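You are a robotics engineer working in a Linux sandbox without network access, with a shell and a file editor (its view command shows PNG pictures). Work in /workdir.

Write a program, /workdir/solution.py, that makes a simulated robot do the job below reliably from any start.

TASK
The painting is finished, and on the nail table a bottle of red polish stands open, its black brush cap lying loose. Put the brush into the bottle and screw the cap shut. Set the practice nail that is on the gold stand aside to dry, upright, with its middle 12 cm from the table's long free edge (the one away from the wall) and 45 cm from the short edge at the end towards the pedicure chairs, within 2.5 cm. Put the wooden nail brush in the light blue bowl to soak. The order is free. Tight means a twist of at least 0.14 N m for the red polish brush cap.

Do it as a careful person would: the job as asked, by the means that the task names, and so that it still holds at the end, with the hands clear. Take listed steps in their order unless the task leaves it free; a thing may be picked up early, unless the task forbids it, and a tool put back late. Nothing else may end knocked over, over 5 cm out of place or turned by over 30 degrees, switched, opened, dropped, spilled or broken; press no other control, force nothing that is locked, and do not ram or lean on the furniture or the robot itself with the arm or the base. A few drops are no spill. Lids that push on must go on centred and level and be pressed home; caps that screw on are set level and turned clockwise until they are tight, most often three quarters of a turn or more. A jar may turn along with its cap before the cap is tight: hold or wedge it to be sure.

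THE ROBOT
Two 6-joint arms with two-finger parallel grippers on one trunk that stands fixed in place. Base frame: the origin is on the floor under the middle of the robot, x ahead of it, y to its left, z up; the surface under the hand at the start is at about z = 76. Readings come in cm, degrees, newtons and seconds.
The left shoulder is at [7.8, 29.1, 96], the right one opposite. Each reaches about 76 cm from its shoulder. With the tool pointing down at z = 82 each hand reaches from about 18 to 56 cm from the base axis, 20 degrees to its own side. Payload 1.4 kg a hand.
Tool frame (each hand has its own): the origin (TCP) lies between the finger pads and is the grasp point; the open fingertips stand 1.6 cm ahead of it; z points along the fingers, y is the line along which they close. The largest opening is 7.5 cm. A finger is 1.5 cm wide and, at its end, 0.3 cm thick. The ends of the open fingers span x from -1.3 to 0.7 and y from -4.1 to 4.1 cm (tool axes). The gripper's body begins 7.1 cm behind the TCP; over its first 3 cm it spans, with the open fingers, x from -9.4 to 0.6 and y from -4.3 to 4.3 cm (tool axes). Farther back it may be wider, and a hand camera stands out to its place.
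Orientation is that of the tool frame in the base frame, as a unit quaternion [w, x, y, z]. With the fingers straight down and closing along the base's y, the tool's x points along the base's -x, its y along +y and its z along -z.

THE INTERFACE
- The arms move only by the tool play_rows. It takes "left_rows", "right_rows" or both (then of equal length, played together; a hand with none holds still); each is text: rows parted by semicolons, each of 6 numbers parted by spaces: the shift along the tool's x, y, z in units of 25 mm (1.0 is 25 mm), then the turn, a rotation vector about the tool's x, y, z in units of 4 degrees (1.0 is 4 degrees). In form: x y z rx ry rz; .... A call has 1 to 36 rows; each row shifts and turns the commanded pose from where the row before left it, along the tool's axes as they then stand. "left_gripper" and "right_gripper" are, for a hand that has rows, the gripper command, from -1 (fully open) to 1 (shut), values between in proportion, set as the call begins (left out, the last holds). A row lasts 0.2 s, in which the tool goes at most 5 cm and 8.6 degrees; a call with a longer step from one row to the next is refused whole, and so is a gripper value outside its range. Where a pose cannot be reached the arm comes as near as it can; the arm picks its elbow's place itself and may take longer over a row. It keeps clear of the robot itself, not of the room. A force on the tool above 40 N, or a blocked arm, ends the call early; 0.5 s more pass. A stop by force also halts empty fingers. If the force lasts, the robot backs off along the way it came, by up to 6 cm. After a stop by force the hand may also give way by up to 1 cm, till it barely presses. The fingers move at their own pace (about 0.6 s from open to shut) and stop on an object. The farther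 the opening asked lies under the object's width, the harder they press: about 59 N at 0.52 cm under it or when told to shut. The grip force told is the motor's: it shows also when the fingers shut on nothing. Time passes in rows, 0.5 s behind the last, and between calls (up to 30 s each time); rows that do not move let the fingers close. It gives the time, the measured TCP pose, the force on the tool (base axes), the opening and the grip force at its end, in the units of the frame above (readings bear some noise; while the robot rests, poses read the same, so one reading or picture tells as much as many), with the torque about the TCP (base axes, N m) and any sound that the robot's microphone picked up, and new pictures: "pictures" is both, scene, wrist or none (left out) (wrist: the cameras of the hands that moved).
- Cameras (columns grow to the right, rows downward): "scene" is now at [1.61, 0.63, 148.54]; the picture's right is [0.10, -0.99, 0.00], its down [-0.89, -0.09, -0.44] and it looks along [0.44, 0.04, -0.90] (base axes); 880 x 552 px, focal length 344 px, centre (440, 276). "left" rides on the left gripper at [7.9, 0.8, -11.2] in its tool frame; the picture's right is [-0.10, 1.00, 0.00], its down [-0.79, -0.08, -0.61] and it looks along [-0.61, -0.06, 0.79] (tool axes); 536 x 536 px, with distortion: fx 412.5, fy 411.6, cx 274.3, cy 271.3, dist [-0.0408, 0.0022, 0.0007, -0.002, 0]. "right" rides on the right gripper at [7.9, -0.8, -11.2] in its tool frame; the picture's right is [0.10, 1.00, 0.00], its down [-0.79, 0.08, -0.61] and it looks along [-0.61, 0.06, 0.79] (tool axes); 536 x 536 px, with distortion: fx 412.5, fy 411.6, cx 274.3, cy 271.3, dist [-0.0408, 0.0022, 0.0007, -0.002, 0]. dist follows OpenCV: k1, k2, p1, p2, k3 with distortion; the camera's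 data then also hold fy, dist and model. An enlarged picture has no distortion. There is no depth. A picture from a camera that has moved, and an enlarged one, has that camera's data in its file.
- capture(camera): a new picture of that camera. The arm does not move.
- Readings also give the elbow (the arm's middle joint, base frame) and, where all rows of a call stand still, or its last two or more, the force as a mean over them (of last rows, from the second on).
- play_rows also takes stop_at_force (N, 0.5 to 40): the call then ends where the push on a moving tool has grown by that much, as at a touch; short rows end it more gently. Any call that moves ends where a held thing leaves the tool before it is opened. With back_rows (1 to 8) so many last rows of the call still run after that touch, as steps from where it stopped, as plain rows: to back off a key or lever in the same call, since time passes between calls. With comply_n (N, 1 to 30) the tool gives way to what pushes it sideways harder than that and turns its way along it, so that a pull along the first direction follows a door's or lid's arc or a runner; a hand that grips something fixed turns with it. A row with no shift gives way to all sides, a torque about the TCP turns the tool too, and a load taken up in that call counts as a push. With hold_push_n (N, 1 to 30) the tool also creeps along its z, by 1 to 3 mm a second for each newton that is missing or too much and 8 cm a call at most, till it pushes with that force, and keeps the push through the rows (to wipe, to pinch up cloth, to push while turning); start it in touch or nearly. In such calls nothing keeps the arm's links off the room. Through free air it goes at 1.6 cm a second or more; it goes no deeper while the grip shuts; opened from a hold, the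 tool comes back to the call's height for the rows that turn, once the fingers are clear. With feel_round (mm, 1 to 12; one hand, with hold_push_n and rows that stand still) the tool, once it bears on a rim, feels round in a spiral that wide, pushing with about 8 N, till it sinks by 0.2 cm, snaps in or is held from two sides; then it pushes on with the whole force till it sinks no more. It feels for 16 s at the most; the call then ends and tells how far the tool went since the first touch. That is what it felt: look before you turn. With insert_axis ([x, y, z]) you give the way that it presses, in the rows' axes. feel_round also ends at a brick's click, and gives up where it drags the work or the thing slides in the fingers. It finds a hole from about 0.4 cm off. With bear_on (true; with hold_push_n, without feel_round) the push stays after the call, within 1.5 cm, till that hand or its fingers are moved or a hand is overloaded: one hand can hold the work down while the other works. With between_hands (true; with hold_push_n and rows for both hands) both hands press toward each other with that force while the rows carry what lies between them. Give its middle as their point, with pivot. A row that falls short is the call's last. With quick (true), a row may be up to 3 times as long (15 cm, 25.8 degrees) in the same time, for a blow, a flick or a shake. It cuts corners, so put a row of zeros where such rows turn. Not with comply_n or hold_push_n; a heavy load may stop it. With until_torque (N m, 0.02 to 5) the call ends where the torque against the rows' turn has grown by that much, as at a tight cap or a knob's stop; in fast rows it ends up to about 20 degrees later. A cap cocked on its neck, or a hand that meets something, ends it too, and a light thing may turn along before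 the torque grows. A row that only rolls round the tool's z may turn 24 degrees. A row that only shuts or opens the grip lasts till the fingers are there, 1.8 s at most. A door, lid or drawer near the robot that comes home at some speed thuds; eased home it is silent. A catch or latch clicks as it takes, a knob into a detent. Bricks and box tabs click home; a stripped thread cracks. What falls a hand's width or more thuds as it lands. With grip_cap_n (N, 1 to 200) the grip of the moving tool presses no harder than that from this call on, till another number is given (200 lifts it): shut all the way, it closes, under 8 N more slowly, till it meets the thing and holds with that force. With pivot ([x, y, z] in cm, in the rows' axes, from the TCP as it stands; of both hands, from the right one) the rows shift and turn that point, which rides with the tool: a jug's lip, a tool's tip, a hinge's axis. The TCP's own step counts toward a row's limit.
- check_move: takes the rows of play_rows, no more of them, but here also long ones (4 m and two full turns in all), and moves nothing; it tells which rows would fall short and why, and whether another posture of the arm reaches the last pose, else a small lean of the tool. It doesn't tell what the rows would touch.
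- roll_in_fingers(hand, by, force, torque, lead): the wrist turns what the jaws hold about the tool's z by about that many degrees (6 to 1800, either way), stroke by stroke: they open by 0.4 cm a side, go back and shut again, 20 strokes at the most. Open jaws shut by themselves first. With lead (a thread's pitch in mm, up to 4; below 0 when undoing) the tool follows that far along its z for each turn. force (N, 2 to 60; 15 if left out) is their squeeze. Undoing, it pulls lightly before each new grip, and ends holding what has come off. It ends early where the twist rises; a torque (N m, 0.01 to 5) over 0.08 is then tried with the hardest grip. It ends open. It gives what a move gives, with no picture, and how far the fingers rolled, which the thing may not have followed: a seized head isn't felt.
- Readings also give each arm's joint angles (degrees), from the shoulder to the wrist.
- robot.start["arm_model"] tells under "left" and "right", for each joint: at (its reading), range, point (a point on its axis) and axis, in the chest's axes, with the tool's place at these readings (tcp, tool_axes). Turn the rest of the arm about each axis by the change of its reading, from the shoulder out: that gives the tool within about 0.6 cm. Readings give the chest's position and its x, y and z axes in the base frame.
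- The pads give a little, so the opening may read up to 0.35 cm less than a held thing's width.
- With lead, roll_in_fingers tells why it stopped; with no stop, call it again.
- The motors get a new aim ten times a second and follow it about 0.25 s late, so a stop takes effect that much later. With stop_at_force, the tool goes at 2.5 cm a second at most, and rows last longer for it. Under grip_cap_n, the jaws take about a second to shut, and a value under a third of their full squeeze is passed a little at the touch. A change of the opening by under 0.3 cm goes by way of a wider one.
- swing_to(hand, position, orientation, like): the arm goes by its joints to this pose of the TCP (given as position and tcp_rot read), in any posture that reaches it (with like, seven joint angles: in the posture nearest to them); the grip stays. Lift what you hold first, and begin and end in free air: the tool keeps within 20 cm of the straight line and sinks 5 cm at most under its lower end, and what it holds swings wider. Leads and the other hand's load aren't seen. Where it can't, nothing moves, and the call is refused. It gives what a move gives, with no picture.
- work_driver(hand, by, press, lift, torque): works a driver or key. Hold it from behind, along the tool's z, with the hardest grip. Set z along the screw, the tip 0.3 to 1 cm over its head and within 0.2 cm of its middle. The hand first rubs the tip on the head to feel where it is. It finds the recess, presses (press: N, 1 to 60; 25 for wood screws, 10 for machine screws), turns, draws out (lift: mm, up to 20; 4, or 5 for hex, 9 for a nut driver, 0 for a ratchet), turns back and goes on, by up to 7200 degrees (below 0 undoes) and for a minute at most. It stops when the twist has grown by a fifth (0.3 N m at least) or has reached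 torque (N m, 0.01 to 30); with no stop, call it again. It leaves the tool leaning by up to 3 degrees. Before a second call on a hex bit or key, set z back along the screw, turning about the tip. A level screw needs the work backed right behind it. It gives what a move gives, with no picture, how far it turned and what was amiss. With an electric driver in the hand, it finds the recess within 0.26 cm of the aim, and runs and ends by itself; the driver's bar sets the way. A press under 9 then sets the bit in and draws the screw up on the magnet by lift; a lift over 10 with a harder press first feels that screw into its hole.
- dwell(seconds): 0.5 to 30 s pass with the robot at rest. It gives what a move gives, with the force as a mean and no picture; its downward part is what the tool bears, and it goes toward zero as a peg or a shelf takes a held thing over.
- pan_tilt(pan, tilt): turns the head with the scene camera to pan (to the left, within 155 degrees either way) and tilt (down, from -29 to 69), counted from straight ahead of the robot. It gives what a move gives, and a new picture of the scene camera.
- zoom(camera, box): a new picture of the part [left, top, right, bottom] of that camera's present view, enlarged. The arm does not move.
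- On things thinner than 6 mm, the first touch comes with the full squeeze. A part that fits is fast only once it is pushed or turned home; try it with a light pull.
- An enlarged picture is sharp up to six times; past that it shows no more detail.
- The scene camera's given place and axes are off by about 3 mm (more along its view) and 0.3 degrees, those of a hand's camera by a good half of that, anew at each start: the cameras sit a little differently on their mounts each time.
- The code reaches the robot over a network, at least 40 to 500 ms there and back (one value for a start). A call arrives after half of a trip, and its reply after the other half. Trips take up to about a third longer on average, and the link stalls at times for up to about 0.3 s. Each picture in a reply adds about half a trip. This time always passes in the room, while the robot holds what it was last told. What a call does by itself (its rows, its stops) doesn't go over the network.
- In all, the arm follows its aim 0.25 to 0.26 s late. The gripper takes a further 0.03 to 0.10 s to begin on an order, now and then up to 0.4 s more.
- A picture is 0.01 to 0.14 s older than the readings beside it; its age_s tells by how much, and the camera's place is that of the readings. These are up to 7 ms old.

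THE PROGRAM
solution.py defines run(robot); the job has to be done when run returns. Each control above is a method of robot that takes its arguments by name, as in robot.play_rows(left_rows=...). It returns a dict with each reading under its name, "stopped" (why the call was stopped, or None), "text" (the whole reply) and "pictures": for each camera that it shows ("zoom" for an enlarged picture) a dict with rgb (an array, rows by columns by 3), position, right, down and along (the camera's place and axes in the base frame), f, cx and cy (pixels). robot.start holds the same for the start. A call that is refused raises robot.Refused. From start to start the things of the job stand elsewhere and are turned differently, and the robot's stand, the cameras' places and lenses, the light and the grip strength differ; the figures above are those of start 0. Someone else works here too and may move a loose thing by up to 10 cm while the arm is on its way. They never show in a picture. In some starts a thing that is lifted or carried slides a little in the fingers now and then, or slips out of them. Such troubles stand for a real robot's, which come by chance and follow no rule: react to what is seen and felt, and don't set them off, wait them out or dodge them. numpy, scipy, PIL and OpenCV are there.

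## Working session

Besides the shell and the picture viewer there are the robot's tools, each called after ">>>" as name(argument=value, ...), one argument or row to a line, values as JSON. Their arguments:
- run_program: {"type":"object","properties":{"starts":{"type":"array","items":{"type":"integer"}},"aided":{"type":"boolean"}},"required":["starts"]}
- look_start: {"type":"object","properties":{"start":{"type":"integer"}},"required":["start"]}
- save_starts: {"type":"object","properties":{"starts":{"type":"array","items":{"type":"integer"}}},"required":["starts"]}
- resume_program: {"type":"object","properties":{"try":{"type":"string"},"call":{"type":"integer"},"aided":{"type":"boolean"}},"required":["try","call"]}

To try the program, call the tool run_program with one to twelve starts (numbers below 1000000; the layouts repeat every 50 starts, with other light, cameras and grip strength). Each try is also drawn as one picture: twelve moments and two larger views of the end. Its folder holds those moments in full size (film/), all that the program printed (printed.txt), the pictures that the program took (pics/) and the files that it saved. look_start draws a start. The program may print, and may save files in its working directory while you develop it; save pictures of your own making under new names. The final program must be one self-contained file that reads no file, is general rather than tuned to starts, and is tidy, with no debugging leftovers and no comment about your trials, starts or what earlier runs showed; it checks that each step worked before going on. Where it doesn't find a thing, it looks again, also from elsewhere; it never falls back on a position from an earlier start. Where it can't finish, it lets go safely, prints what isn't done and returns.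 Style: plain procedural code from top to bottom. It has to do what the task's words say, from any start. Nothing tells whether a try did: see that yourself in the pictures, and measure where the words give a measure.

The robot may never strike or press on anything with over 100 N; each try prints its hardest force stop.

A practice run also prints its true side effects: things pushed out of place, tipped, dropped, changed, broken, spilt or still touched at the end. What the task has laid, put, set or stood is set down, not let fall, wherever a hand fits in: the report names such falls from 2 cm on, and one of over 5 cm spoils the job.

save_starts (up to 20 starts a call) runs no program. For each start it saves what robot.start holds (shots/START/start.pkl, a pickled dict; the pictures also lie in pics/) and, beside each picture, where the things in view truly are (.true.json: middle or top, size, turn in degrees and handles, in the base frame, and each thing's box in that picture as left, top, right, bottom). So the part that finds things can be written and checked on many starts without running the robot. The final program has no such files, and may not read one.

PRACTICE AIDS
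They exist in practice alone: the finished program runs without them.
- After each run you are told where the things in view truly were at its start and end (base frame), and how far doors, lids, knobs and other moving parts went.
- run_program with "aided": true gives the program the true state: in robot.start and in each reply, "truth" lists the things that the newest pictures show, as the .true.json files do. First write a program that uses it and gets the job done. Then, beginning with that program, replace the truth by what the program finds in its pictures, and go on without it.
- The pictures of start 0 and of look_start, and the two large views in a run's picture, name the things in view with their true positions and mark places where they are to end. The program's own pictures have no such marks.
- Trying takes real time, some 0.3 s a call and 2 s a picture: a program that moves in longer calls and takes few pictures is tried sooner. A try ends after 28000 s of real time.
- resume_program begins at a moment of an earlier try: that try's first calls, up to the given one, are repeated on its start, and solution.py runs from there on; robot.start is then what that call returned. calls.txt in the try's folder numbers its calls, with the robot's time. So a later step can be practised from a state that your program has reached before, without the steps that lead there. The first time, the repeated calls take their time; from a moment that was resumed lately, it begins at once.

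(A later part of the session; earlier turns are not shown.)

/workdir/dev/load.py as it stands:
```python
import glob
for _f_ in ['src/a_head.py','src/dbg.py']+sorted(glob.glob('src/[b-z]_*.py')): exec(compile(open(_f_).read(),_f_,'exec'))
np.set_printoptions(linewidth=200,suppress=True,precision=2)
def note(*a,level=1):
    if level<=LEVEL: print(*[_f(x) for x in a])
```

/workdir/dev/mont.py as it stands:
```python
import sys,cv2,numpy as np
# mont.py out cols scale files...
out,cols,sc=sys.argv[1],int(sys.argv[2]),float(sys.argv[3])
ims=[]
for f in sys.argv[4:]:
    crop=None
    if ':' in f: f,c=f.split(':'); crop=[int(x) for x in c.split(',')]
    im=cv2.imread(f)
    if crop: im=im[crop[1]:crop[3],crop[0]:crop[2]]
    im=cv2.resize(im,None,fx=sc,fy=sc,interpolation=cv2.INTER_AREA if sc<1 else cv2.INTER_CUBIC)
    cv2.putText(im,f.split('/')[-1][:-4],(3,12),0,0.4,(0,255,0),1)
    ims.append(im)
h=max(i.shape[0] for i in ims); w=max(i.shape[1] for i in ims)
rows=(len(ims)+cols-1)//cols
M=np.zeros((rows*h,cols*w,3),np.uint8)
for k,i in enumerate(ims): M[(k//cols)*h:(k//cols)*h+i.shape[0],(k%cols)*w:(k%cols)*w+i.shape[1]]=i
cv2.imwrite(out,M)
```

View /workdir/pics/caps_052.png

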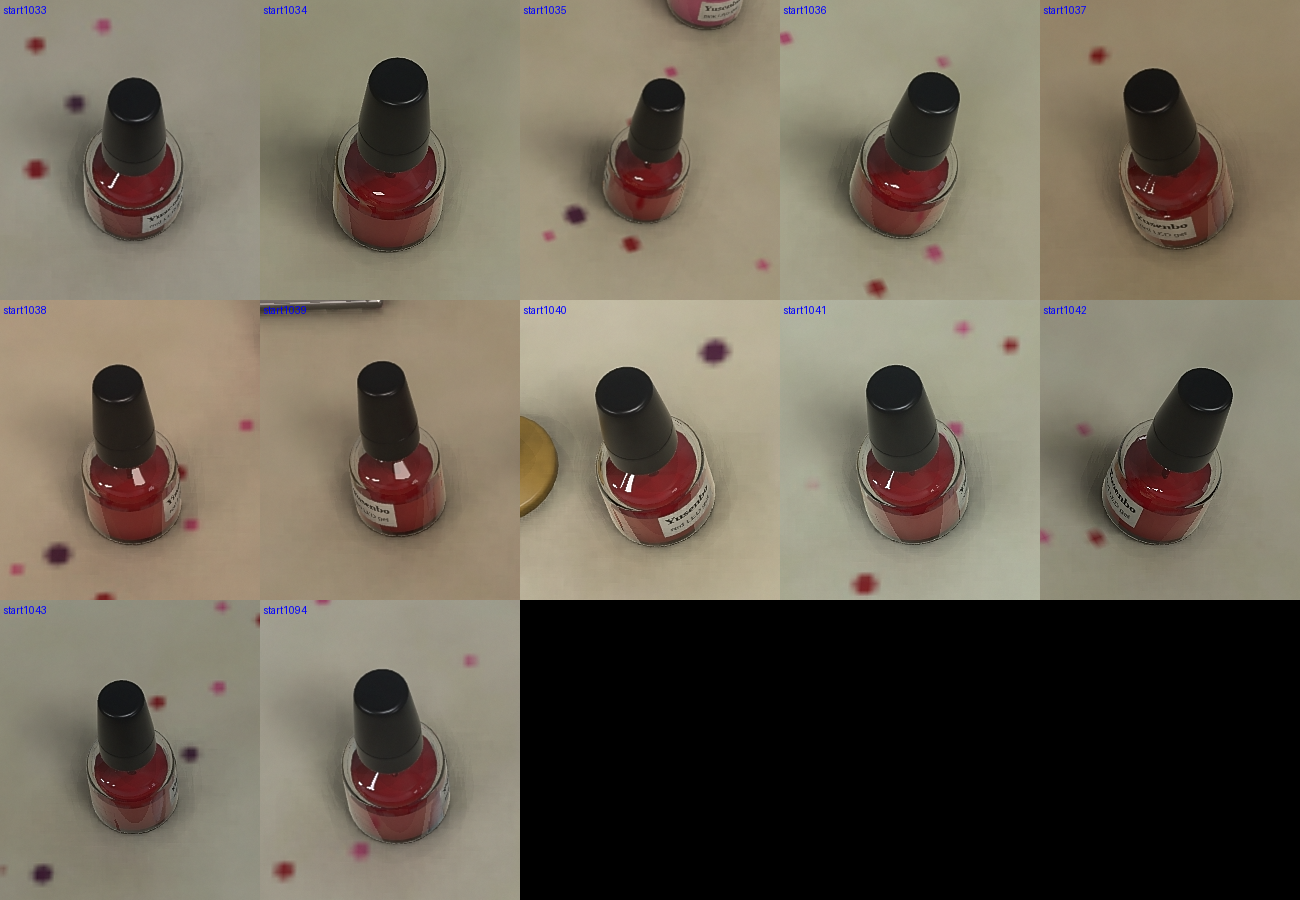

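>>> run_program(
  starts=[1045,1047,1048,1049,1069,1070,1119,1120,1096,1080,1081,1056],
)

```text
start 1045: the program ran to its end; ended at 509 s after 282 calls; force stops 0; side effects: none; picture: runs/053_start1045/film.png
truly, at the start (base frame, cm): red polish middle [37.1, 1.6, 78.4], turned -31.0 degrees; practice nail on the gold stand middle [48.9, -9.9, 77.3], turned 40.0 degrees; nail table top [60.5, -12.5, 76.0], turned 0.0 degrees; nail brush middle [49.0, 3.5, 77.7], turned 59.0 degrees; soak bowl middle [39.9, -25.6, 78.8], turned 42.0 degrees; red polish brush cap middle [40.3, -15.1, 77.1], turned 0.0 degrees; pink polish brush cap middle [55.0, -5.0, 80.2], turned -90.0 degrees; pink polish middle [55.0, -5.0, 78.4], turned -90.0 degrees; coral polish brush cap middle [61.0, -12.0, 80.2], turned -70.0 degrees; coral polish middle [61.0, -12.0, 78.4], turned -70.0 degrees; practice nail on the black stand middle [55.9, -36.0, 77.3], turned 0.0 degrees; practice nail on the green stand middle [65.0, -25.0, 77.3], turned 0.0 degrees; yellow hand towel middle [63.7, 43.2, 76.3], its own corners [[48.3, 28.2, 76.3], [76.5, 27.7, 76.3], [78.1, 56.4, 76.3], [49.8, 57.0, 76.3]], 100% lying open
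truly, at the end (base frame, cm): red polish middle [37.2, 2.1, 78.4], turned -33.0 degrees; practice nail on the gold stand middle [35.0, 15.1, 77.3], turned 69.0 degrees; nail table top [60.5, -12.5, 76.0], turned 0.0 degrees; nail brush middle [40.1, -25.8, 79.4], turned 84.0 degrees; soak bowl middle [40.2, -25.9, 78.8], turned 36.0 degrees
truly, parts that move: nail lamp key slides from 0 (shut) to 2 (open) mm: -0 at the start, -0 to -0 on the way, -0 at the end; sanitiser spray trigger turns from 0 (shut) to 20 (open) degrees: -0 at the start, -0 to -0 on the way, -0 at the end
The cap is tight after 370 degrees, at 0.62 N m.
All three jobs are done.

start 1047: the program ran to its end; ended at 619 s after 336 calls; force stops 0; side effects: none; picture: runs/053_start1047/film.png
truly, at the start (base frame, cm): red polish middle [58.9, 9.0, 78.4], turned -98.0 degrees; practice nail on the gold stand middle [60.2, -3.5, 77.3], turned 31.0 degrees; nail table top [70.5, -2.5, 76.0], turned 0.0 degrees; nail brush middle [59.0, 21.7, 77.7], turned -77.0 degrees; soak bowl middle [43.1, -16.1, 78.8], turned 137.0 degrees; red polish brush cap middle [50.3, -5.1, 77.1], turned 0.0 degrees; pink polish brush cap middle [65.0, 5.0, 80.2], turned -90.0 degrees; pink polish middle [65.0, 5.0, 78.4], turned -90.0 degrees
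truly, at the end (base frame, cm): red polish middle [59.7, 8.7, 78.4], turned -112.0 degrees; practice nail on the gold stand middle [45.2, 24.8, 77.3], turned 52.0 degrees; nail table top [70.5, -2.5, 76.0], turned 0.0 degrees; nail brush middle [43.0, -16.1, 79.4], turned -66.0 degrees; soak bowl middle [43.1, -16.1, 78.8], turned 137.0 degrees
truly, parts that move: nail lamp key slides from 0 (shut) to 2 (open) mm: -0 at the start, -0 to -0 on the way, -0 at the end
The cap is tight after 380 degrees, at 0.68 N m.
All three jobs are done.

start 1048: the program ran to its end; ended at 672 s after 395 calls; force stops 0; side effects: none; picture: runs/053_start1048/film.png
truly, at the start (base frame, cm): red polish middle [49.1, 10.8, 78.4], turned 45.0 degrees; practice nail on the gold stand middle [61.4, 4.5, 77.3], turned 138.0 degrees; nail table top [60.5, -2.5, 76.0], turned 0.0 degrees; nail brush middle [60.8, 14.6, 77.7], turned 64.0 degrees; soak bowl middle [39.9, -22.4, 78.8], turned -93.0 degrees; red polish brush cap middle [40.3, -5.1, 77.1], turned 0.0 degrees; pink polish brush cap middle [55.0, 5.0, 80.2], turned -90.0 degrees; pink polish middle [55.0, 5.0, 78.4], turned -90.0 degrees; practice nail on the grey stand middle [54.7, -18.5, 77.3], turned 0.0 degrees; coral polish brush cap middle [61.0, -2.0, 80.2], turned -70.0 degrees; practice nail on the black stand middle [55.9, -26.0, 77.3], turned 0.0 degrees; nail lamp key middle [71.0, 25.0, 85.9], slid to -0.0 (shut 0.0, open 0.2); coral polish middle [61.0, -2.0, 78.4], turned -70.0 degrees
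truly, at the end (base frame, cm): red polish middle [49.5, 10.4, 78.4], turned 86.0 degrees; practice nail on the gold stand middle [35.1, 24.3, 77.3], turned 123.0 degrees; nail table top [60.5, -2.5, 76.0], turned 0.0 degrees; nail brush middle [39.7, -22.6, 79.4], turned 95.0 degrees; soak bowl middle [39.9, -22.4, 78.8], turned -93.0 degrees
truly, parts that move: nail lamp key slides from 0 (shut) to 2 (open) mm: -0 at the start, -0 to -0 on the way, -0 at the end
The cap is tight after 365 degrees, at 0.59 N m.
All three jobs are done.

start 1049: the program ran to its end; ended at 990 s after 530 calls; force stops 0; side effects: none; picture: runs/053_start1049/film.png
truly, at the start (base frame, cm): red polish middle [45.8, 8.9, 78.4], turned 114.0 degrees; practice nail on the gold stand middle [57.5, -15.7, 77.3], turned 4.0 degrees; nail table top [65.5, -7.5, 76.0], turned 0.0 degrees; nail brush middle [65.8, 8.5, 77.7], turned -132.0 degrees; soak bowl middle [42.0, -22.9, 78.8], turned 176.0 degrees; red polish brush cap middle [45.3, -10.1, 77.1], turned 0.0 degrees; pink polish brush cap middle [60.0, 0.0, 80.2], turned -90.0 degrees; pink polish middle [60.0, 0.0, 78.4], turned -90.0 degrees
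truly, at the end (base frame, cm): red polish middle [47.7, 8.0, 78.4], turned 106.0 degrees; practice nail on the gold stand middle [40.4, 19.6, 77.3], turned -33.0 degrees; nail table top [65.5, -7.5, 76.0], turned 0.0 degrees; nail brush middle [42.4, -23.0, 79.3], turned -133.0 degrees; soak bowl middle [42.0, -22.9, 78.8], turned 176.0 degrees
truly, parts that move: nail lamp key slides from 0 (shut) to 2 (open) mm: -0 at the start, -0 to -0 on the way, -0 at the end
Setback in screwing the red polish shut: the cap does not go down on the bottle.
The cap is tight after 377 degrees, at 0.57 N m.
Setback in setting the practice nail aside: the stand is no longer where it was.
All three jobs are done.

start 1069: the program ran to its end; ended at 988 s after 533 calls; force stops 0; side effects: none; picture: runs/053_start1069/film.png
truly, at the start (base frame, cm): red polish middle [35.2, -38.7, 78.4], turned -43.0 degrees; practice nail on the gold stand middle [29.3, -40.9, 77.3], turned -150.0 degrees; nail table top [41.0, -51.6, 76.0], turned -45.0 degrees; nail brush middle [60.7, -22.1, 77.7], turned -66.0 degrees; soak bowl middle [6.2, -51.1, 78.8], turned 43.0 degrees; pink polish brush cap middle [42.4, -42.4, 80.2], turned -135.0 degrees; red polish brush cap middle [24.9, -39.1, 77.1], turned -45.0 degrees; pink polish middle [42.4, -42.4, 78.4], turned -135.0 degrees; coral polish brush cap middle [41.7, -51.6, 80.2], turned -115.0 degrees; coral polish middle [41.7, -51.6, 78.4], turned -115.0 degrees; practice nail on the grey stand middle [25.6, -58.8, 77.3], turned -45.0 degrees; white buffer block middle [54.5, -58.7, 77.2], turned -20.0 degrees; nail lamp key middle [67.9, -39.6, 85.9], slid to -0.0 (shut 0.0, open 0.2)
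truly, at the end (base frame, cm): red polish middle [36.1, -39.4, 78.4], turned -50.0 degrees; practice nail on the gold stand middle [42.5, -14.4, 77.3], turned 162.0 degrees; nail table top [41.0, -51.6, 76.0], turned -45.0 degrees; nail brush middle [6.9, -50.9, 79.1], turned -1.0 degrees; soak bowl middle [6.2, -51.1, 78.8], turned 43.0 degrees
truly, parts that move: nail lamp key slides from 0 (shut) to 2 (open) mm: -0 at the start, -0 to -0 on the way, -0 at the end; sanitiser spray trigger turns from 0 (shut) to 20 (open) degrees: -0 at the start, -0 to -0 on the way, -0 at the end; massage lotion pump slides from 0 (shut) to 13 (open) mm: -0 at the start, -0 to -0 on the way, -0 at the end
Setback in screwing the red polish shut: the right arm stopped short (out of reach).
The cap is tight after 367 degrees, at 0.58 N m.
Setback in screwing the red polish shut: the right arm stopped short (out of reach).
Setback in putting the nail brush in the bowl: the right arm stopped short (stopped in row 13 (right hand): the held thing left the tool).
All three jobs are done.

start 1070: the program ran to its end; ended at 782 s after 456 calls; force stops 1, the hardest at 40 N; side effects: none; picture: runs/053_start1070/film.png
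truly, at the start (base frame, cm): red polish middle [40.7, -24.2, 78.4], turned -141.0 degrees; nail brush middle [57.5, -20.6, 77.7], turned 83.0 degrees; soak bowl middle [5.8, -50.2, 78.8], turned -149.0 degrees; pink polish brush cap middle [42.4, -42.4, 80.2], turned -135.0 degrees; pink polish middle [42.4, -42.4, 78.4], turned -135.0 degrees; red polish brush cap middle [24.9, -39.2, 77.1], turned -45.0 degrees; practice nail on the grey stand middle [25.6, -58.8, 77.3], turned -45.0 degrees; nail lamp middle [70.7, -42.4, 80.8], turned -45.0 degrees; practice nail on the black stand middle [21.1, -65.0, 77.3], turned -45.0 degrees; practice nail on the blue stand middle [30.4, -71.4, 77.3], turned -45.0 degrees
truly, at the end (base frame, cm): red polish middle [41.5, -24.0, 78.4], turned -148.0 degrees; practice nail on the gold stand middle [42.3, -14.3, 77.3], turned -123.0 degrees; nail table top [41.0, -51.6, 76.0], turned -45.0 degrees; nail brush middle [5.6, -50.1, 79.3], turned -175.0 degrees; soak bowl middle [5.8, -50.2, 78.8], turned -149.0 degrees
truly, parts that move: sanitiser spray trigger turns from 0 (shut) to 20 (open) degrees: -0 at the start, -0 to -0 on the way, -0 at the end; nail lamp key slides from 0 (shut) to 2 (open) mm: -0 at the start, -0 to -0 on the way, -0 at the end; massage lotion pump slides from 0 (shut) to 13 (open) mm: -0 at the start, -0 to -0 on the way, -0 at the end
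The cap is tight after 380 degrees, at 0.66 N m.
Setback in putting the nail brush in the bowl: the right arm stopped short (stopped in row 9 (right hand): the held thing left the tool).
Setback in putting the nail brush in the bowl: the right arm stopped short (stopped in row 2 (right hand): the force on the tool passed its limit at 40 N (the readings are from after the stop)).
Setback in putting the nail brush in the bowl: the right arm stopped short (out of reach).
All three jobs are done.

start 1119: the program ran to its end; ended at 666 s after 418 calls; force stops 0; side effects: none; picture: runs/053_start1119/film.png
truly, at the start (base frame, cm): red polish middle [35.2, -38.7, 78.4], turned -43.0 degrees; practice nail on the gold stand middle [29.3, -40.9, 77.3], turned -150.0 degrees; nail table top [41.0, -51.6, 76.0], turned -45.0 degrees; nail brush middle [60.7, -22.1, 77.7], turned -66.0 degrees; soak bowl middle [6.2, -51.1, 78.8], turned 43.0 degrees; red polish brush cap middle [24.9, -39.1, 77.1], turned -45.0 degrees; pink polish brush cap middle [42.4, -42.4, 80.2], turned -135.0 degrees; pink polish middle [42.4, -42.4, 78.4], turned -135.0 degrees; coral polish brush cap middle [41.7, -51.6, 80.2], turned -115.0 degrees; coral polish middle [41.7, -51.6, 78.4], turned -115.0 degrees; practice nail on the grey stand middle [25.6, -58.8, 77.3], turned -45.0 degrees; practice nail on the green stand middle [35.4, -63.6, 77.3], turned -45.0 degrees; nail lamp key middle [67.9, -39.6, 85.9], slid to -0.0 (shut 0.0, open 0.2)
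truly, at the end (base frame, cm): red polish middle [36.1, -39.1, 78.4], turned -31.0 degrees; practice nail on the gold stand middle [43.3, -13.1, 77.3], turned -28.0 degrees; nail table top [41.0, -51.6, 76.0], turned -45.0 degrees; nail brush middle [14.3, -52.6, 79.4], turned -16.0 degrees; soak bowl middle [14.3, -52.6, 78.8], turned 43.0 degrees
truly, parts that move: nail lamp key slides from 0 (shut) to 2 (open) mm: -0 at the start, -0 to -0 on the way, -0 at the end; sanitiser spray trigger turns from 0 (shut) to 20 (open) degrees: -0 at the start, -0 to -0 on the way, -0 at the end; massage lotion pump slides from 0 (shut) to 13 (open) mm: -0 at the start, -0 to -0 on the way, -0 at the end
Setback in screwing the red polish shut: the bowl is no longer where it was.
The cap is tight after 375 degrees, at 0.62 N m.
All three jobs are done.

start 1120: the program ran to its end; ended at 791 s after 424 calls; force stops 0; side effects: none; picture: runs/053_start1120/film.png
truly, at the start (base frame, cm): red polish middle [40.7, -24.2, 78.4], turned -141.0 degrees; nail brush middle [57.5, -20.6, 77.7], turned 83.0 degrees; soak bowl middle [5.8, -50.2, 78.8], turned -149.0 degrees; pink polish brush cap middle [42.4, -42.4, 80.2], turned -135.0 degrees; pink polish middle [42.4, -42.4, 78.4], turned -135.0 degrees; red polish brush cap middle [24.9, -39.2, 77.1], turned -45.0 degrees; coral polish middle [41.7, -51.6, 78.4], turned -115.0 degrees; practice nail on the grey stand middle [25.6, -58.8, 77.3], turned -45.0 degrees; nail lamp middle [70.7, -42.4, 80.8], turned -45.0 degrees; practice nail on the black stand middle [21.1, -65.0, 77.3], turned -45.0 degrees; practice nail on the blue stand middle [30.4, -71.4, 77.3], turned -45.0 degrees
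truly, at the end (base frame, cm): red polish middle [40.6, -24.2, 78.4], turned -148.0 degrees; practice nail on the gold stand middle [42.1, -14.5, 77.3], turned -85.0 degrees; nail table top [41.0, -51.6, 76.0], turned -45.0 degrees; nail brush middle [6.0, -50.2, 79.3], turned -7.0 degrees; soak bowl middle [5.8, -50.2, 78.8], turned -149.0 degrees
truly, parts that move: sanitiser spray trigger turns from 0 (shut) to 20 (open) degrees: -0 at the start, -0 to -0 on the way, -0 at the end; nail lamp key slides from 0 (shut) to 2 (open) mm: -0 at the start, -0 to -0 on the way, -0 at the end; massage lotion pump slides from 0 (shut) to 13 (open) mm: -0 at the start, -0 to -0 on the way, -0 at the end
The cap is tight after 375 degrees, at 0.65 N m.
Setback in setting the practice nail aside: the stand is not where it was seen.
All three jobs are done.

start 1096: the program ran to its end; ended at 644 s after 393 calls; force stops 0; side effects: none; picture: runs/053_start1096/film.png
truly, at the start (base frame, cm): red polish middle [66.4, 1.5, 78.4], turned -103.0 degrees; practice nail on the gold stand middle [57.9, -7.9, 77.3], turned -39.0 degrees; nail table top [70.5, -12.5, 76.0], turned 0.0 degrees; nail brush middle [57.4, 13.0, 77.7], turned 85.0 degrees; soak bowl middle [42.7, -32.5, 78.8], turned 96.0 degrees; red polish brush cap middle [50.3, -15.1, 77.1], turned 0.0 degrees; pink polish brush cap middle [65.0, -5.0, 80.2], turned -90.0 degrees; pink polish middle [65.0, -5.0, 78.4], turned -90.0 degrees; practice nail on the grey stand middle [64.7, -28.5, 77.3], turned 0.0 degrees
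truly, at the end (base frame, cm): red polish middle [66.7, 1.5, 78.4], turned -107.0 degrees; practice nail on the gold stand middle [45.1, 15.3, 77.3], turned 4.0 degrees; nail table top [70.5, -12.5, 76.0], turned 0.0 degrees; nail brush middle [42.6, -32.7, 79.4], turned -63.0 degrees; soak bowl middle [42.7, -32.5, 78.8], turned 96.0 degrees
truly, parts that move: nail lamp key slides from 0 (shut) to 2 (open) mm: -0 at the start, -0 to -0 on the way, -0 at the end; massage lotion pump slides from 0 (shut) to 13 (open) mm: -0 at the start, -0 to -0 on the way, -0 at the end
The cap is tight after 370 degrees, at 0.62 N m.
Setback in putting the nail brush in the bowl: the brush is no longer where it was.
All three jobs are done.

start 1080: the program ran to its end; ended at 503 s after 342 calls; force stops 0; side effects: none; picture: runs/053_start1080/film.png
truly, at the start (base frame, cm): red polish middle [35.4, 16.3, 78.4], turned -131.0 degrees; practice nail on the gold stand middle [63.5, -0.6, 77.3], turned 69.0 degrees; nail table top [65.8, 12.7, 76.0], turned 45.0 degrees; nail brush middle [50.4, 28.4, 77.7], turned -105.0 degrees; soak bowl middle [58.8, -24.5, 78.8], turned 44.0 degrees; pink polish brush cap middle [56.6, 14.1, 80.2], turned -45.0 degrees; pink polish middle [56.6, 14.1, 78.4], turned -45.0 degrees; red polish brush cap middle [53.3, -3.4, 77.1], turned 45.0 degrees; nail lamp middle [56.6, 42.4, 80.8], turned 45.0 degrees; coral polish brush cap middle [65.8, 13.4, 80.2], turned -25.0 degrees; yellow hand towel middle [28.7, 54.4, 76.3], its own corners [[28.3, 32.9, 76.3], [48.7, 52.5, 76.3], [29.5, 73.9, 76.3], [9.0, 54.3, 76.3]], 100% lying open; coral polish middle [65.8, 13.4, 78.4], turned -25.0 degrees
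truly, at the end (base frame, cm): red polish middle [35.1, 16.1, 78.4], turned -131.0 degrees; practice nail on the gold stand middle [28.5, 13.9, 77.3], turned 62.0 degrees; nail table top [65.8, 12.7, 76.0], turned 45.0 degrees; nail brush middle [58.7, -24.4, 79.4], turned -157.0 degrees; soak bowl middle [58.8, -24.5, 78.8], turned 44.0 degrees
truly, parts that move: nail lamp key slides from 0 (shut) to 2 (open) mm: -0 at the start, -0 to -0 on the way, -0 at the end; massage lotion pump slides from 0 (shut) to 13 (open) mm: -0 at the start, -0 to -0 on the way, -0 at the end; dial turns from 0 (shut) to 355 (open) degrees: 0 at the start, 0 to 0 on the way, 0 at the end
The cap is tight after 372 degrees, at 0.68 N m.
Setback in setting the practice nail aside: the right arm stopped short (stopped in row 11 (right hand): the held thing left the tool).
All three jobs are done.

start 1081: the program ran to its end; ended at 567 s after 392 calls; force stops 0; side effects: none; picture: runs/053_start1081/film.png
truly, at the start (base frame, cm): red polish middle [44.1, 15.6, 78.4], turned 165.0 degrees; practice nail on the gold stand middle [52.6, 5.2, 77.3], turned -75.0 degrees; nail table top [65.8, 12.7, 76.0], turned 45.0 degrees; nail brush middle [51.3, 21.6, 77.7], turned 86.0 degrees; soak bowl middle [61.4, -17.8, 78.8], turned 72.0 degrees; pink polish brush cap middle [56.6, 14.1, 80.2], turned -45.0 degrees; pink polish middle [56.6, 14.1, 78.4], turned -45.0 degrees; red polish brush cap middle [53.3, -3.4, 77.1], turned 45.0 degrees; nail lamp middle [56.6, 42.4, 80.8], turned 45.0 degrees; coral polish brush cap middle [65.8, 13.4, 80.2], turned -25.0 degrees; yellow hand towel middle [28.7, 54.4, 76.3], its own corners [[28.3, 32.9,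 76.3], [48.7, 52.5, 76.3], [29.5, 73.9, 76.3], [9.1, 54.3, 76.3]], 100% lying open; coral polish middle [65.8, 13.4, 78.4], turned -25.0 degrees
truly, at the end (base frame, cm): red polish middle [44.4, 16.2, 78.4], turned 152.0 degrees; practice nail on the gold stand middle [28.8, 13.8, 77.3], turned 158.0 degrees; nail table top [65.8, 12.7, 76.0], turned 45.0 degrees; nail brush middle [62.0, -17.7, 79.5], turned 21.0 degrees; soak bowl middle [61.4, -17.8, 78.8], turned 72.0 degrees
truly, parts that move: nail lamp key slides from 0 (shut) to 2 (open) mm: -0 at the start, -0 to -0 on the way, -0 at the end; massage lotion pump slides from 0 (shut) to 13 (open) mm: -0 at the start, -0 to -0 on the way, -0 at the end; dial turns from 0 (shut) to 355 (open) degrees: 0 at the start, 0 to 0 on the way, 0 at the end
The cap is tight after 370 degrees, at 0.58 N m.
Setback in putting the nail brush in the bowl: the right arm stopped short (stopped in row 12 (right hand): the held thing left the tool).
All three jobs are done.

start 1056: the program ran to its end; ended at 570 s after 345 calls; force stops 0; side effects: none; picture: runs/053_start1056/film.png
truly, at the start (base frame, cm): red polish middle [56.8, 7.6, 78.4], turned -80.0 degrees; practice nail on the gold stand middle [52.8, -2.1, 77.3], turned -52.0 degrees; nail table top [65.5, -7.5, 76.0], turned 0.0 degrees; nail brush middle [65.8, 21.4, 77.7], turned 53.0 degrees; soak bowl middle [46.4, -20.4, 78.8], turned 59.0 degrees; red polish brush cap middle [45.3, -10.1, 77.1], turned 0.0 degrees; pink polish brush cap middle [60.0, 0.0, 80.2], turned -90.0 degrees; pink polish middle [60.0, 0.0, 78.4], turned -90.0 degrees; coral polish brush cap middle [66.0, -7.0, 80.2], turned -70.0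 degrees; practice nail on the grey stand middle [59.7, -23.5, 77.3], turned 0.0 degrees
truly, at the end (base frame, cm): red polish middle [57.2, 7.5, 78.4], turned -79.0 degrees; practice nail on the gold stand middle [39.9, 20.2, 77.3], turned -53.0 degrees; nail table top [65.5, -7.5, 76.0], turned 0.0 degrees; nail brush middle [40.3, -23.3, 79.3], turned -57.0 degrees; soak bowl middle [40.3, -23.6, 78.8], turned 56.0 degrees
truly, parts that move: nail lamp key slides from 0 (shut) to 2 (open) mm: -0 at the start, -0 to -0 on the way, -0 at the end
The cap is tight after 380 degrees, at 0.73 N m.
All three jobs are done.
```

```bash
cd /workdir; grep -v "^look" runs/053_start1070/log.txt | cut -c1-260 | sed -n '/firm/,$p'; echo; grep -B3 -A3 "^STOP" runs/053_start1069/log.txt | grep -v "^look"| cut -c1-260; echo; grep "survey\|room\|eased" runs/053_start1056/log.txt runs/053_start1045/log.txt -h | cut -c1-250
```

```text
 firm 380.00 [0. 0.22 0.21 0.26 0.27 0.25 0.4 0.55 0.66] None None
survey missing []
 direct brush right [-15. 28. 0. 0.] 7.86
  again brush [0.02 -0.07 0.9] [1.61]
 grip brush 3.57 [-0.11 0.06 -0.34] [-4.4, -1.1, 1.1]
  travel right 7.50 7.50
STOP right stopped in row 9 (right hand): the held thing left the tool; the commanded pose is now the measured one [] [6.3 57. 47.6 63.3 66.7 -57.2]
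SETBACK 491.80 the right arm stopped short (stopped in row 9 (right hand): the held thing left the tool)
survey | brush [56.3 -20.4] [1.61] missing []
plan brush 9.56 12.40 [12.31 3.29] [inf 4.06]
 direct brush right [0. 28. 0. 0.] 9.56
  again brush [0.05 -0.03 0.59] [1.64]
STOP right stopped in row 2 (right hand): the force on the tool passed its limit at 40 N (the readings are from after the stop); the commanded pose is now the measured one [] [6.5 71.1 36.9 71. 62.4 -78.6]
SETBACK 546.50 the right arm stopped short (stopped in row 2 (right hand): the force on the tool passed its limit at 40 N (the readings are from after the stop))
survey missing []
 direct stand right [0. 0. 0. 0.] 3.17
  again stand [0.05 -0.02 -5.27] [1.25]
 grip stand 3.61 [0. 0.03 -0.1] [0.1, 0.4, 4.6]
  travel right 2.00 2.18
 down [-0.01 -0.03 0.14]
survey | stand [41.9 -14.6] [1.22] missing []
plan brush 11.07 12.44 [12.3 3.34] [inf 4.08]
 direct brush right [-15. 38. 0. 0.] 11.07
  again brush [-0.01 -0.2 -0.09] [1.46]
 grip brush 3.54 [-0.11 0.02 -0.59] [-5.0, 0.1, 0.5]
  travel right 7.50 7.50
STOP right None ["right hand out of reach, approached as far as the arm can: row 3 (row 3: the arm would meet the robot's body; short by 0.8 cm and 0.0 degrees)"] [-66. -0.6 148.1 41.5 128.7 94.4]
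SETBACK 677.20 the right arm stopped short (out of reach)
  travel right 2.00 6.47
 down [-0.06 0.08 0.03]
survey | brush [-7.9 -59.2] [0.89] missing []
 direct brush right [0. 15. 0. 0.] 5.96
  again brush [-0.03 0.02 0.49] [1.64]
 grip brush 3.55 [0.04 0.1 -0.23] [0.3, 0.5, 0.9]
  travel right 7.50 7.50
 down [-0.27 -0.19 0.63]
survey | brush [5.4 -51.6] [1.64] missing []
END None

plan cap inf 11.89 [inf 5.9] [inf 1.77]
 relay right [180. -15. -12. 0.] [30. -30. 77.19] 3.79
STOP right None ["right hand out of reach, approached as far as the arm can: row 6 (row 6: the arm would meet the robot's body; short by 0.3 cm and 0.0 degrees)"] [-53.5 8.5 138.2 45.1 75.5 83.9]
SETBACK 115.50 the right arm stopped short (out of reach)
survey missing []
plan cap inf 12.50 [inf 6.5] [inf 1.78]
--
  travel right 2.00 2.00
 down [1.3 -0.31 1.69]
STOP right None ["right hand out of reach, approached as far as the arm can: row 1 (row 1: the arm can't take that pose from this posture; short by 0.0 cm and 4.0 degrees)"] [-18.8 10.1 144. -7.8 87. -2.7]
SETBACK 661.10 the right arm stopped short (out of reach)
  travel right 2.00 2.00
--
  again brush [-0.01 0.02 1.47] [1.51]
 grip brush 3.58 [-0.07 -0.19 -0.43] [4.5, 1.4, 0.4]
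  travel right 7.50 7.50
STOP right stopped in row 13 (right hand): the held thing left the tool; the commanded pose is now the measured one [] [7.3 46.4 71.7 40.2 126.1 52.1]
SETBACK 742.60 the right arm stopped short (stopped in row 13 (right hand): the held thing left the tool)
survey | brush [59.5 -28.8] [0.96] missing []
plan brush 9.22 11.78 [inf 2.73] [inf 4.04]

survey | pink bottle [59.8 0.3] [1.41] | coral bottle [65.8 -6.7] [1.45] | bottle [56.9 7.8] [0.85 1.21] | cap [45.4 -9.6] [1.32 1.27] | stand [53. -1.9] [1.22] | brush [65.9 21.6] [1.51] | bowl [46.5 -20.] [1.43] missing []
survey | cap [39.8 -4.5] [1.36 1.34] | bowl [40.5 -23.2] [1.43] missing []
survey | capped bottle [57. 7.9] [1.29 2.19] missing ['bottle', 'cap']
survey | capped bottle [44. 11.1] [1.03 2.27] missing []
survey | capped bottle [43.2 10.6] [0.98 2.34] missing []
survey | capped bottle [57.1 7.6] [1.25 2.58] missing []
survey | brush [41.5 -23.6] [1.67] missing []
survey | stand [40.1 20.3] [1.2] missing []
survey | pink bottle [55.1 -4.9] [1.48] | coral bottle [61.1 -11.9] [1.17] | bottle [37.5 1.7] [1.36 1.43] | cap [40.5 -15.8] [0.51 1.12] | stand [49.3 -9.8] [1.25] | brush [49.6 3.6] [1.48] | bowl [40.1 -25.4] [1.43] missing []
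survey | cap [39.9 -49.9] [1.05 1.27] | bowl [40.4 -25.7] [1.43] missing []
survey | capped bottle [38. 2.2] [0.96 2.97] missing ['bottle', 'cap']
survey | capped bottle [37.6 2.2] [0.92 2.97] missing []
survey | brush [41.4 -26.4] [1.67] missing []
survey | stand [35.5 15.3] [1.35] missing []
```

```bash
cd /workdir; grep -v "^look" runs/053_start1049/log.txt | cut -c1-200 | sed -n '1,/firm/p'
```

```text
survey | pink bottle [59.5 0.2] [1.41] | coral bottle [65.5 -6.7] [1.48] | bottle [45.8 9.] [1.16 1.34] | cap [45.3 -9.6] [1.34 1.18] | stand [57.5 -15.4] [1.28] | brush [65.7 8.7] [1.67] | bowl [42.1
plan cap inf 7.43 [3.22 1.63] [1.58 1.58]
 relay right [0. 0. 0. 0.] [45. -5. 77.19] 3.61
  again cap [0.06 -0.09 1.13] [0.98 1.36]
 grip cap 2.08 [-0.06 -0.02 -0.2] [1.9, 0.2, 2.6]
  travel right 2.00 2.00
 down [0.01 -0.03 0.]
survey | cap [44.7 -5.3] [1.43 1.34] missing []
 direct cap right [180. -33. 0. 0.] 3.60
  again cap [-0.01 0.11 -0.83] [1.05 1.18]
 grip cap 2.09 [-0.15 -0.13 -0.19] [-1.3, -1.0, 2.4]
 in hand [-0.15 -0.42 -0.14 0.99 -1.38 -1.35] [0.33 0.48] tilt 93.91 None
  travel right 2.00 4.08
 in hand [0.1 -0.02 0.01 0.35 -1.22 -0.58] [0.56 0.48] tilt 1.50 None
 sight [0.07 0.08 0.02] [0.64] [-5.58 1.31 8.38]
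  dab 0 [0. 0.] [0.03 0.17 4.37] [0.36 0.45 3.39] None
  dab 8 [-0.4 0.18] [-0.33 0.19 4.01] [-0.21 0.18 2.58] None
 entered [0.16 0.35 0.7]
 sight [0.01 -0.03 0.03] [0.36] [-0.55 1.23 7.88]
  dab 0 [0. 0.] [0.08 0.74 1.63] [0.22 0.54 0.74] None
 entered [-0.08 -0.19 -0.26]
 sight [0.04 -0. 0.1] [0.02] [-0.69 0.33 6.63]
  dab 0 [0. 0.] [0.08 0.13 1.26] [0.26 0.41 0.62] None
 entered [0.02 -0.01 -0.08]
 sight [-0.02 -0.05 -0.02] [0.02] [-0.52 0.63 6.97]
  dab 0 [0. 0.] [0.03 0.13 1.06] [0.31 0.43 0.63] None
  dab 2 [0. 0.03] [-0.03 0.2 1.17] [-0.07 0.13 0.] None
 pushed [-0. 0.01 0.22] None
 hangs on 0.06
SETBACK 353.50 the cap does not go down on the bottle
  travel right 2.00 5.50
 down [0.15 0.05 0.29]
survey | bottle [47.2 7.8] [1.14 1.32] | cap [45.1 -5.6] [1.43 1.34] missing []
 direct cap right [180. -33. 0. 0.] 3.60
  again cap [0.13 -0.02 -0.31] [1.05 0.67]
 grip cap 2.06 [-0.01 -0.14 -0.26] [-0.8, -0.8, 2.4]
 in hand [-0.12 -0.33 -0.06 0.27 -0.39 -0.15] [0.5 0.47] tilt 94.65 None
  travel right 2.00 3.91
 in hand [0.03 -0.17 -0.07 -0.04 -1.23 0.27] [0.59 0.48] tilt 1.28 None
 sight [0.11 0.06 0.21] [0.5] [-5.68 0.28 8.28]
  dab 0 [0. 0.] [-0.03 0.16 4.17] [0.37 0.51 3.37] None
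  dab 3 [0.32 -0.03] [0.3 -0.13 3.89] [0.2 -0.13 2.57] None
 entered [-0.04 0.09 0.06]
 sight [0.06 0.04 0.04] [0.53] [-0.56 0.46 7.16]
  dab 0 [0. 0.] [0.07 0.17 1.05] [0.36 0.32 0.58] None
 entered [0.03 0.02 -0.03]
 sight [0.07 0.09 -0.05] [0.55] [-0.61 0.49 7.]
  dab 0 [0. 0.] [0.05 0.12 1.03] [0.29 0.23 0.47] None
  dab 8 [0.2 -0.1] [0.15 -0.17 0.78] [0.2 -0.25 -0.06] None
 pushed [0.13 0.07 0.8] None
survey | capped bottle [47.5 8.1] [1.36 2.27] missing ['bottle', 'cap']
screwing 6.67 [47.49 8.1 76.] left 80.00 110.00 50.00
  again capped bottle [-0.02 -0.05 1.15] [0.85 1.88]
 grip capped bottle 3.27 [-0.06 -0.03 -0.5] [-0.3, -0.7, 0.6]
 sight [0.1 0.08 -0.07] [0.55] [1.59 -5.1 9.3]
 firm 377.50 [0. 0.23 0.27 0.4 0.33 0.28 0.2 0.57] None None
```

```bash
cd /workdir; grep -B22 -A6 "down \[1.3 " runs/053_start1069/more.txt | grep -v "bare\|part" | cut -c1-220; echo; grep -B16 -A1 "^STOP.*40 N" runs/053_start1070/more.txt | grep -v "bare\|part" | cut -c1-200; ls runs/053_start1049/*.pkl; cat dev/t_cap.py | head -30
```

```text
  again capped bottle [-0.38 0.08 6.97] [1.03 3.83]
   drive right [1. 1. 1. -1. 1. 1.] [-0.18 -0.13 0.13 -0.27 -0.07 -0.16] [-0.13 -0.04 0.4 -0.35 0. -0.34] [0.09 0.39 0.51 0.56 0.1 0.08]
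  move right [38.01 -18.93 82.] [-0.06 0.11 -0.02]
   drive right [-0.92 1. 1. -1. 0.29 -0.72] [-0.09 0.19 -0.02 -0.14 -0.07 -0.07] [-0.25 -0.12 0.48 -0.51 -0.04 -0.43] [0.03 0.35 0.55 0.56 0.08 0.05]
  move right [38.01 -18.93 79.2] [-0.01 0.01 0.11]
   drive right [-1. 1. 1. -1. -0.43 -1.] [0.1 -0.11 0.05 0.09 -0.07 -0.08] [-0.3 -0.01 0.47 -0.6 -0.08 -0.47] [0.06 0.41 0.54 0.56 0.07 0.07]
  move right [38.01 -18.93 77.8] [0.03 -0.02 -0.04]
 grip capped bottle 3.28 [-0.01 -0.01 -0.28] [-0.1, 0.4, 3.0]
  travel right 2.00 2.00
   drive right [-1. -1. 1. -1. -1. -1.] [-0.52 -0.19 -0.67 1.01 0. -0.53] [-0.3 -0.01 0.47 -0.6 -0.08 -0.47] [0.06 0.41 0.54 0.56 0.07 0.07]
look right 5 5 38.78 [0.02 0.15 -0. 0.03 0.04 0.02] [-0.41 0.32 -0.38 -0.16 2.08 0.13]
   drive right [-1. 1. -1. -1. -1. -1.] [0.26 0.57 -0.18 -0.2 0.56 0.08] [-0.61 -0.12 0.07 -0.18 -0.08 -0.79] [0.21 0.46 0.34 0.35 0.07 0.22]
  move right [35.06 -39.11 79.5] [-0.01 0.02 0.19]
   drive right [1. 1. 1. -1. 1. 0.25] [-0.03 2.81 0.59 0.01 0.36 0.09] [-0.46 0.23 -0.04 -0.29 0.26 -0.74] [0.14 0.64 0.4 0.41 0.06 0.2]
  move right [35.06 -39.11 77.8] [1.3 -0.31 1.69]
 down [1.3 -0.31 1.69]
STOP right None ["right hand out of reach, approached as far as the arm can: row 1 (row 1: the arm can't take that pose from this posture; short by 0.0 cm and 4.0 degrees)"] [-18.8 10.1 144. -7.8 87. -2.7]
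SETBACK 661.10 the right arm stopped short (out of reach)
  travel right 2.00 2.00
   drive right [1. -0.82 -0.98 0.24 1. 0.08] [0.51 -1.93 -4.43 7.21 -0.29 0.81] [-0.46 0.23 -0.04 -0.29 0.26 -0.74] [0.14 0.64 0.4 0.41 0.06 0.2]

look right 4 4 24.99 [-0.17 0.13 0.14 0. -0.09 0.05] [-1.75 -0.25 0.1 0.23 -2.69 -1.78]
  again brush [0.05 -0.03 0.59] [1.64]
   drive right [-1. 1. -1. 1. -1. -0.86] [-0.22 1.22 -2.95 1.05 -0.04 0.01] [-0.05 -0.2 0.03 0.33 -0.17 0.01] [0.14 0.66 0.09 0.06 0.19 0.15]
  move right [56.39 -20.45 82.3] [-0.65 0.09 -0.24]
   drive right [-1. 1. -1. 1. -1. -0.81] [-0.02 -1.78 2.05 -1.84 0.06 -0.09] [-0.19 0.22 -0.39 0.75 -0.19 0.02] [0.21 0.87 0.3 0.27 0.21 0.14]
  move right [56.39 -20.45 82.3] [-0.58 -0.05 -0.71]
   drive right [-1. -1. 1. -1. -0.3 -1.] [0.19 1.61 -1.65 1.07 0.17 0.09] [-0.2 -0.2 0.03 0.33 -0.15 -0.04] [0.21 0.66 0.09 0.06 0.19 0.17]
  move right [56.39 -20.45 82.3] [0.07 -0.09 0.68]
   drive right [0.94 1. -1. 1. 1. -0.24] [-0.01 2.1 -4.75 2.28 0.08 -0.02] [-0.08 0.22 -0.39 0.75 -0.05 0.01] [0.16 0.45 0.09 0.06 0.17 0.14]
  move right [56.39 -20.45 82.3] [-0.38 0.03 -0.19]
STOP right stopped in row 2 (right hand): the force on the tool passed its limit at 40 N (the readings are from after the stop); the commanded pose is now the measured one [] [6.5 71.1 36.9 71. 62.4 -
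SETBACK 546.50 the right arm stopped short (stopped in row 2 (right hand): the force on the tool passed its limit at 40 N (the readings are from after the stop))
runs/053_start1049/cap156.pkl
runs/053_start1049/cap169.pkl
runs/053_start1049/cap422.pkl
runs/053_start1049/cap435.pkl
runs/053_start1049/sight169.pkl
runs/053_start1049/sight234.pkl
runs/053_start1049/sight268.pkl
runs/053_start1049/sight326.pkl
runs/053_start1049/sight435.pkl
runs/053_start1049/sight472.pkl
runs/053_start1049/sight504.pkl
runs/053_start1049/sight612.pkl
runs/053_start1049/world078.pkl
runs/053_start1049/world123.pkl
runs/053_start1049/world390.pkl
runs/053_start1049/world571.pkl
runs/053_start1049/world808.pkl
runs/053_start1049/world859.pkl
runs/053_start1049/world906.pkl
runs/053_start1049/world932.pkl
runs/053_start1049/world984.pkl
exec(open('dev/load.py').read())
import sys
f=sys.argv[1]
picture,tool,held,truth=pickle.load(open(f,'rb'))
picture['colours']=picture['colours'].astype(np.float32)
print(truth, picture['rgb'].shape, picture['f'])
def pose_of(n): return tool@nudged(np.eye(4),n)@held
numbers, shares = fit_outline([picture], PARTS["cap"], pose_of, np.zeros(6), [0.5, 0.3, 0.5, 2, 8, 2],(1.0, 0.6, 0.3, 0.2, 0.12, 0.08, 0.06))
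print(numbers,shares)
im=cv2.resize(picture['rgb'],None,fx=2,fy=2)[...,::-1].copy()
for c,pts,_ in PARTS['cap']:
    h=cv2.convexHull(np.round((project(picture,placed(pts,pose_of(numbers)))+0.5)*2).astype(np.int32))
    cv2.polylines(im,[h],True,(0,255,0),1)
im=(255*(im/255.)**0.6).astype(np.uint8)
cv2.imwrite('pics/a.png',im)
```

```bash
cd /workdir; grep -A26 "down \[1.3 " runs/053_start1069/more.txt | grep -v "bare\|part" | cut -c1-200; grep "capped bottle" runs/053_start1069/log.txt | cut -c1-150;  awk '$2>640 && $2<690' runs/053_start1069/calls.txt | tr '\n' ';'; grep -l "" runs/053_start1069/pics/*right.json | tail -22 | xargs -n1 basename | tr '\n' ' '; cat runs/053_start1069/pics/000_right.json
```

```text
 down [1.3 -0.31 1.69]
STOP right None ["right hand out of reach, approached as far as the arm can: row 1 (row 1: the arm can't take that pose from this posture; short by 0.0 cm and 4.0 degrees)"] [-18.8 10.1 144. -7.8 87. 
SETBACK 661.10 the right arm stopped short (out of reach)
  travel right 2.00 2.00
   drive right [1. -0.82 -0.98 0.24 1. 0.08] [0.51 -1.93 -4.43 7.21 -0.29 0.81] [-0.46 0.23 -0.04 -0.29 0.26 -0.74] [0.14 0.64 0.4 0.41 0.06 0.2]
survey | capped bottle [35.1 -39.1] [1.27 2.11] missing ['bottle', 'cap']
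 direct capped bottle right [0. 28. 0. 0.] 3.82
  again capped bottle [-0.43 0.08 9.11] [0.8 3.59]
 grip capped bottle 3.30 [-0.02 -0.01 -0.27] [-0.4, 1.3, 2.4]
survey | capped bottle [38.2 -19.] [1.07 2.42] missing []
  again capped bottle [-0.01 0.02 9.58] [0.78 1.99]
 grip capped bottle 3.33 [-0.21 0.07 -0.33] [0.8, -0.4, 0.5]
 direct capped bottle right [0. 28. 0. 0.] 3.98
  again capped bottle [-0.38 0.08 6.97] [1.03 3.83]
 grip capped bottle 3.28 [-0.01 -0.01 -0.28] [-0.1, 0.4, 3.0]
survey | capped bottle [35.8 -19.2] [1.03 2.58] missing []
 direct capped bottle right [0. 28. 0. 0.] 3.65
  again capped bottle [-0.4 -0.18 -2.58] [1.03 4.14]
 grip capped bottle 3.25 [-0.01 -0.05 -0.28] [-0.3, 0.2, 2.4]
survey | capped bottle [35.4 -39.3] [1.34 2.27] missing []
345 640.2 s play_rows;346 641.8 s play_rows;347 642.1 s capture;348 642.6 s capture;349 644.6 s play_rows;350 644.9 s capture;351 645.4 s capture;352 646.6 s play_rows;353 647.8 s play_rows;354 649.4 s play_rows;355 651.6 s play_rows;356 655.8 s play_rows;357 656.0 s capture;358 656.5 s capture;359 657.7 s play_rows;360 659.5 s play_rows;361 661.1 s play_rows;362 662.9 s dwell;363 664.5 s play_rows;364 665.5 s swing_to;365 665.8 s capture;366 666.3 s zoom;367 666.8 s zoom;368 667.3 s zoom;369 667.7 s zoom;370 668.6 s zoom;371 669.1 s zoom;372 673.7 s play_rows;373 674.0 s capture;374 674.5 s capture;375 675.7 s play_rows;376 676.7 s play_rows;377 677.7 s play_rows;378 679.5 s play_rows;379 681.1 s play_rows;380 683.1 s play_rows;160_right.json 181_right.json 212_right.json 215_right.json 222_right.json 248_right.json 251_right.json 382_right.json 385_right.json 392_right.json 408_right.json 434_right.json 437_right.json 464_right.json 467_right.json 478_right.json 503_right.json 506_right.json 513_right.json 537_right.json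 540_right.json 547_right.json {"position": [20.85, -36.25, 111.93], "right": [-0.1061, 0.9944, -0.006], "down": [0.7852, 0.0874, 0.613], "along": [0.61, 0.0603, -0.7901], "f": 412.5, "cx": 274.3, "cy": 271.3, "fy": 411.6, "dist": [-0.0408, 0.0022, 0.0007, -0.002, 0], "model": "radial", "age_s": 0.049}
```

```bash
cd /workdir; P=runs/053_start1069/pics; ls $P | grep png | awk -F_ '$1>=380 && $1<=412' | tr '\n' ' '; python3 dev/mont.py pics/a.png 3 0.8 $P/385_right.png $P/392_right.png $P/408_right.png; grep -A40 "down \[1.3 " runs/053_start1069/log.txt | grep -v "^look" | head -12 | cut -c1-160
```

```text
381_scene.png 382_right.png 384_scene.png 385_right.png 391_scene.png 392_right.png 399_scene.png 400_zoom.png 401_zoom.png 402_zoom.png 403_zoom.png 404_zoom.png 405_zoom.png 407_scene.png 408_right.png  down [1.3 -0.31 1.69]
STOP right None ["right hand out of reach, approached as far as the arm can: row 1 (row 1: the arm can't take that pose from this posture; short by 0.0 cm and 4
SETBACK 661.10 the right arm stopped short (out of reach)
  travel right 2.00 2.00
 down [-0.15 0.08 -0.05]
survey | capped bottle [35.8 -19.2] [1.03 2.58] missing []
plan brush 11.62 12.55 [inf 3.39] [inf 4.04]
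 direct brush right [15. 45. 0. 0.] 11.62
  again brush [-0.01 0.02 1.47] [1.51]
 grip brush 3.58 [-0.07 -0.19 -0.43] [4.5, 1.4, 0.4]
  travel right 7.50 7.50
STOP right stopped in row 13 (right hand): the held thing left the tool; the commanded pose is now the measured one [] [7.3 46.4 71.7 40.2 126.1 52.1]
```

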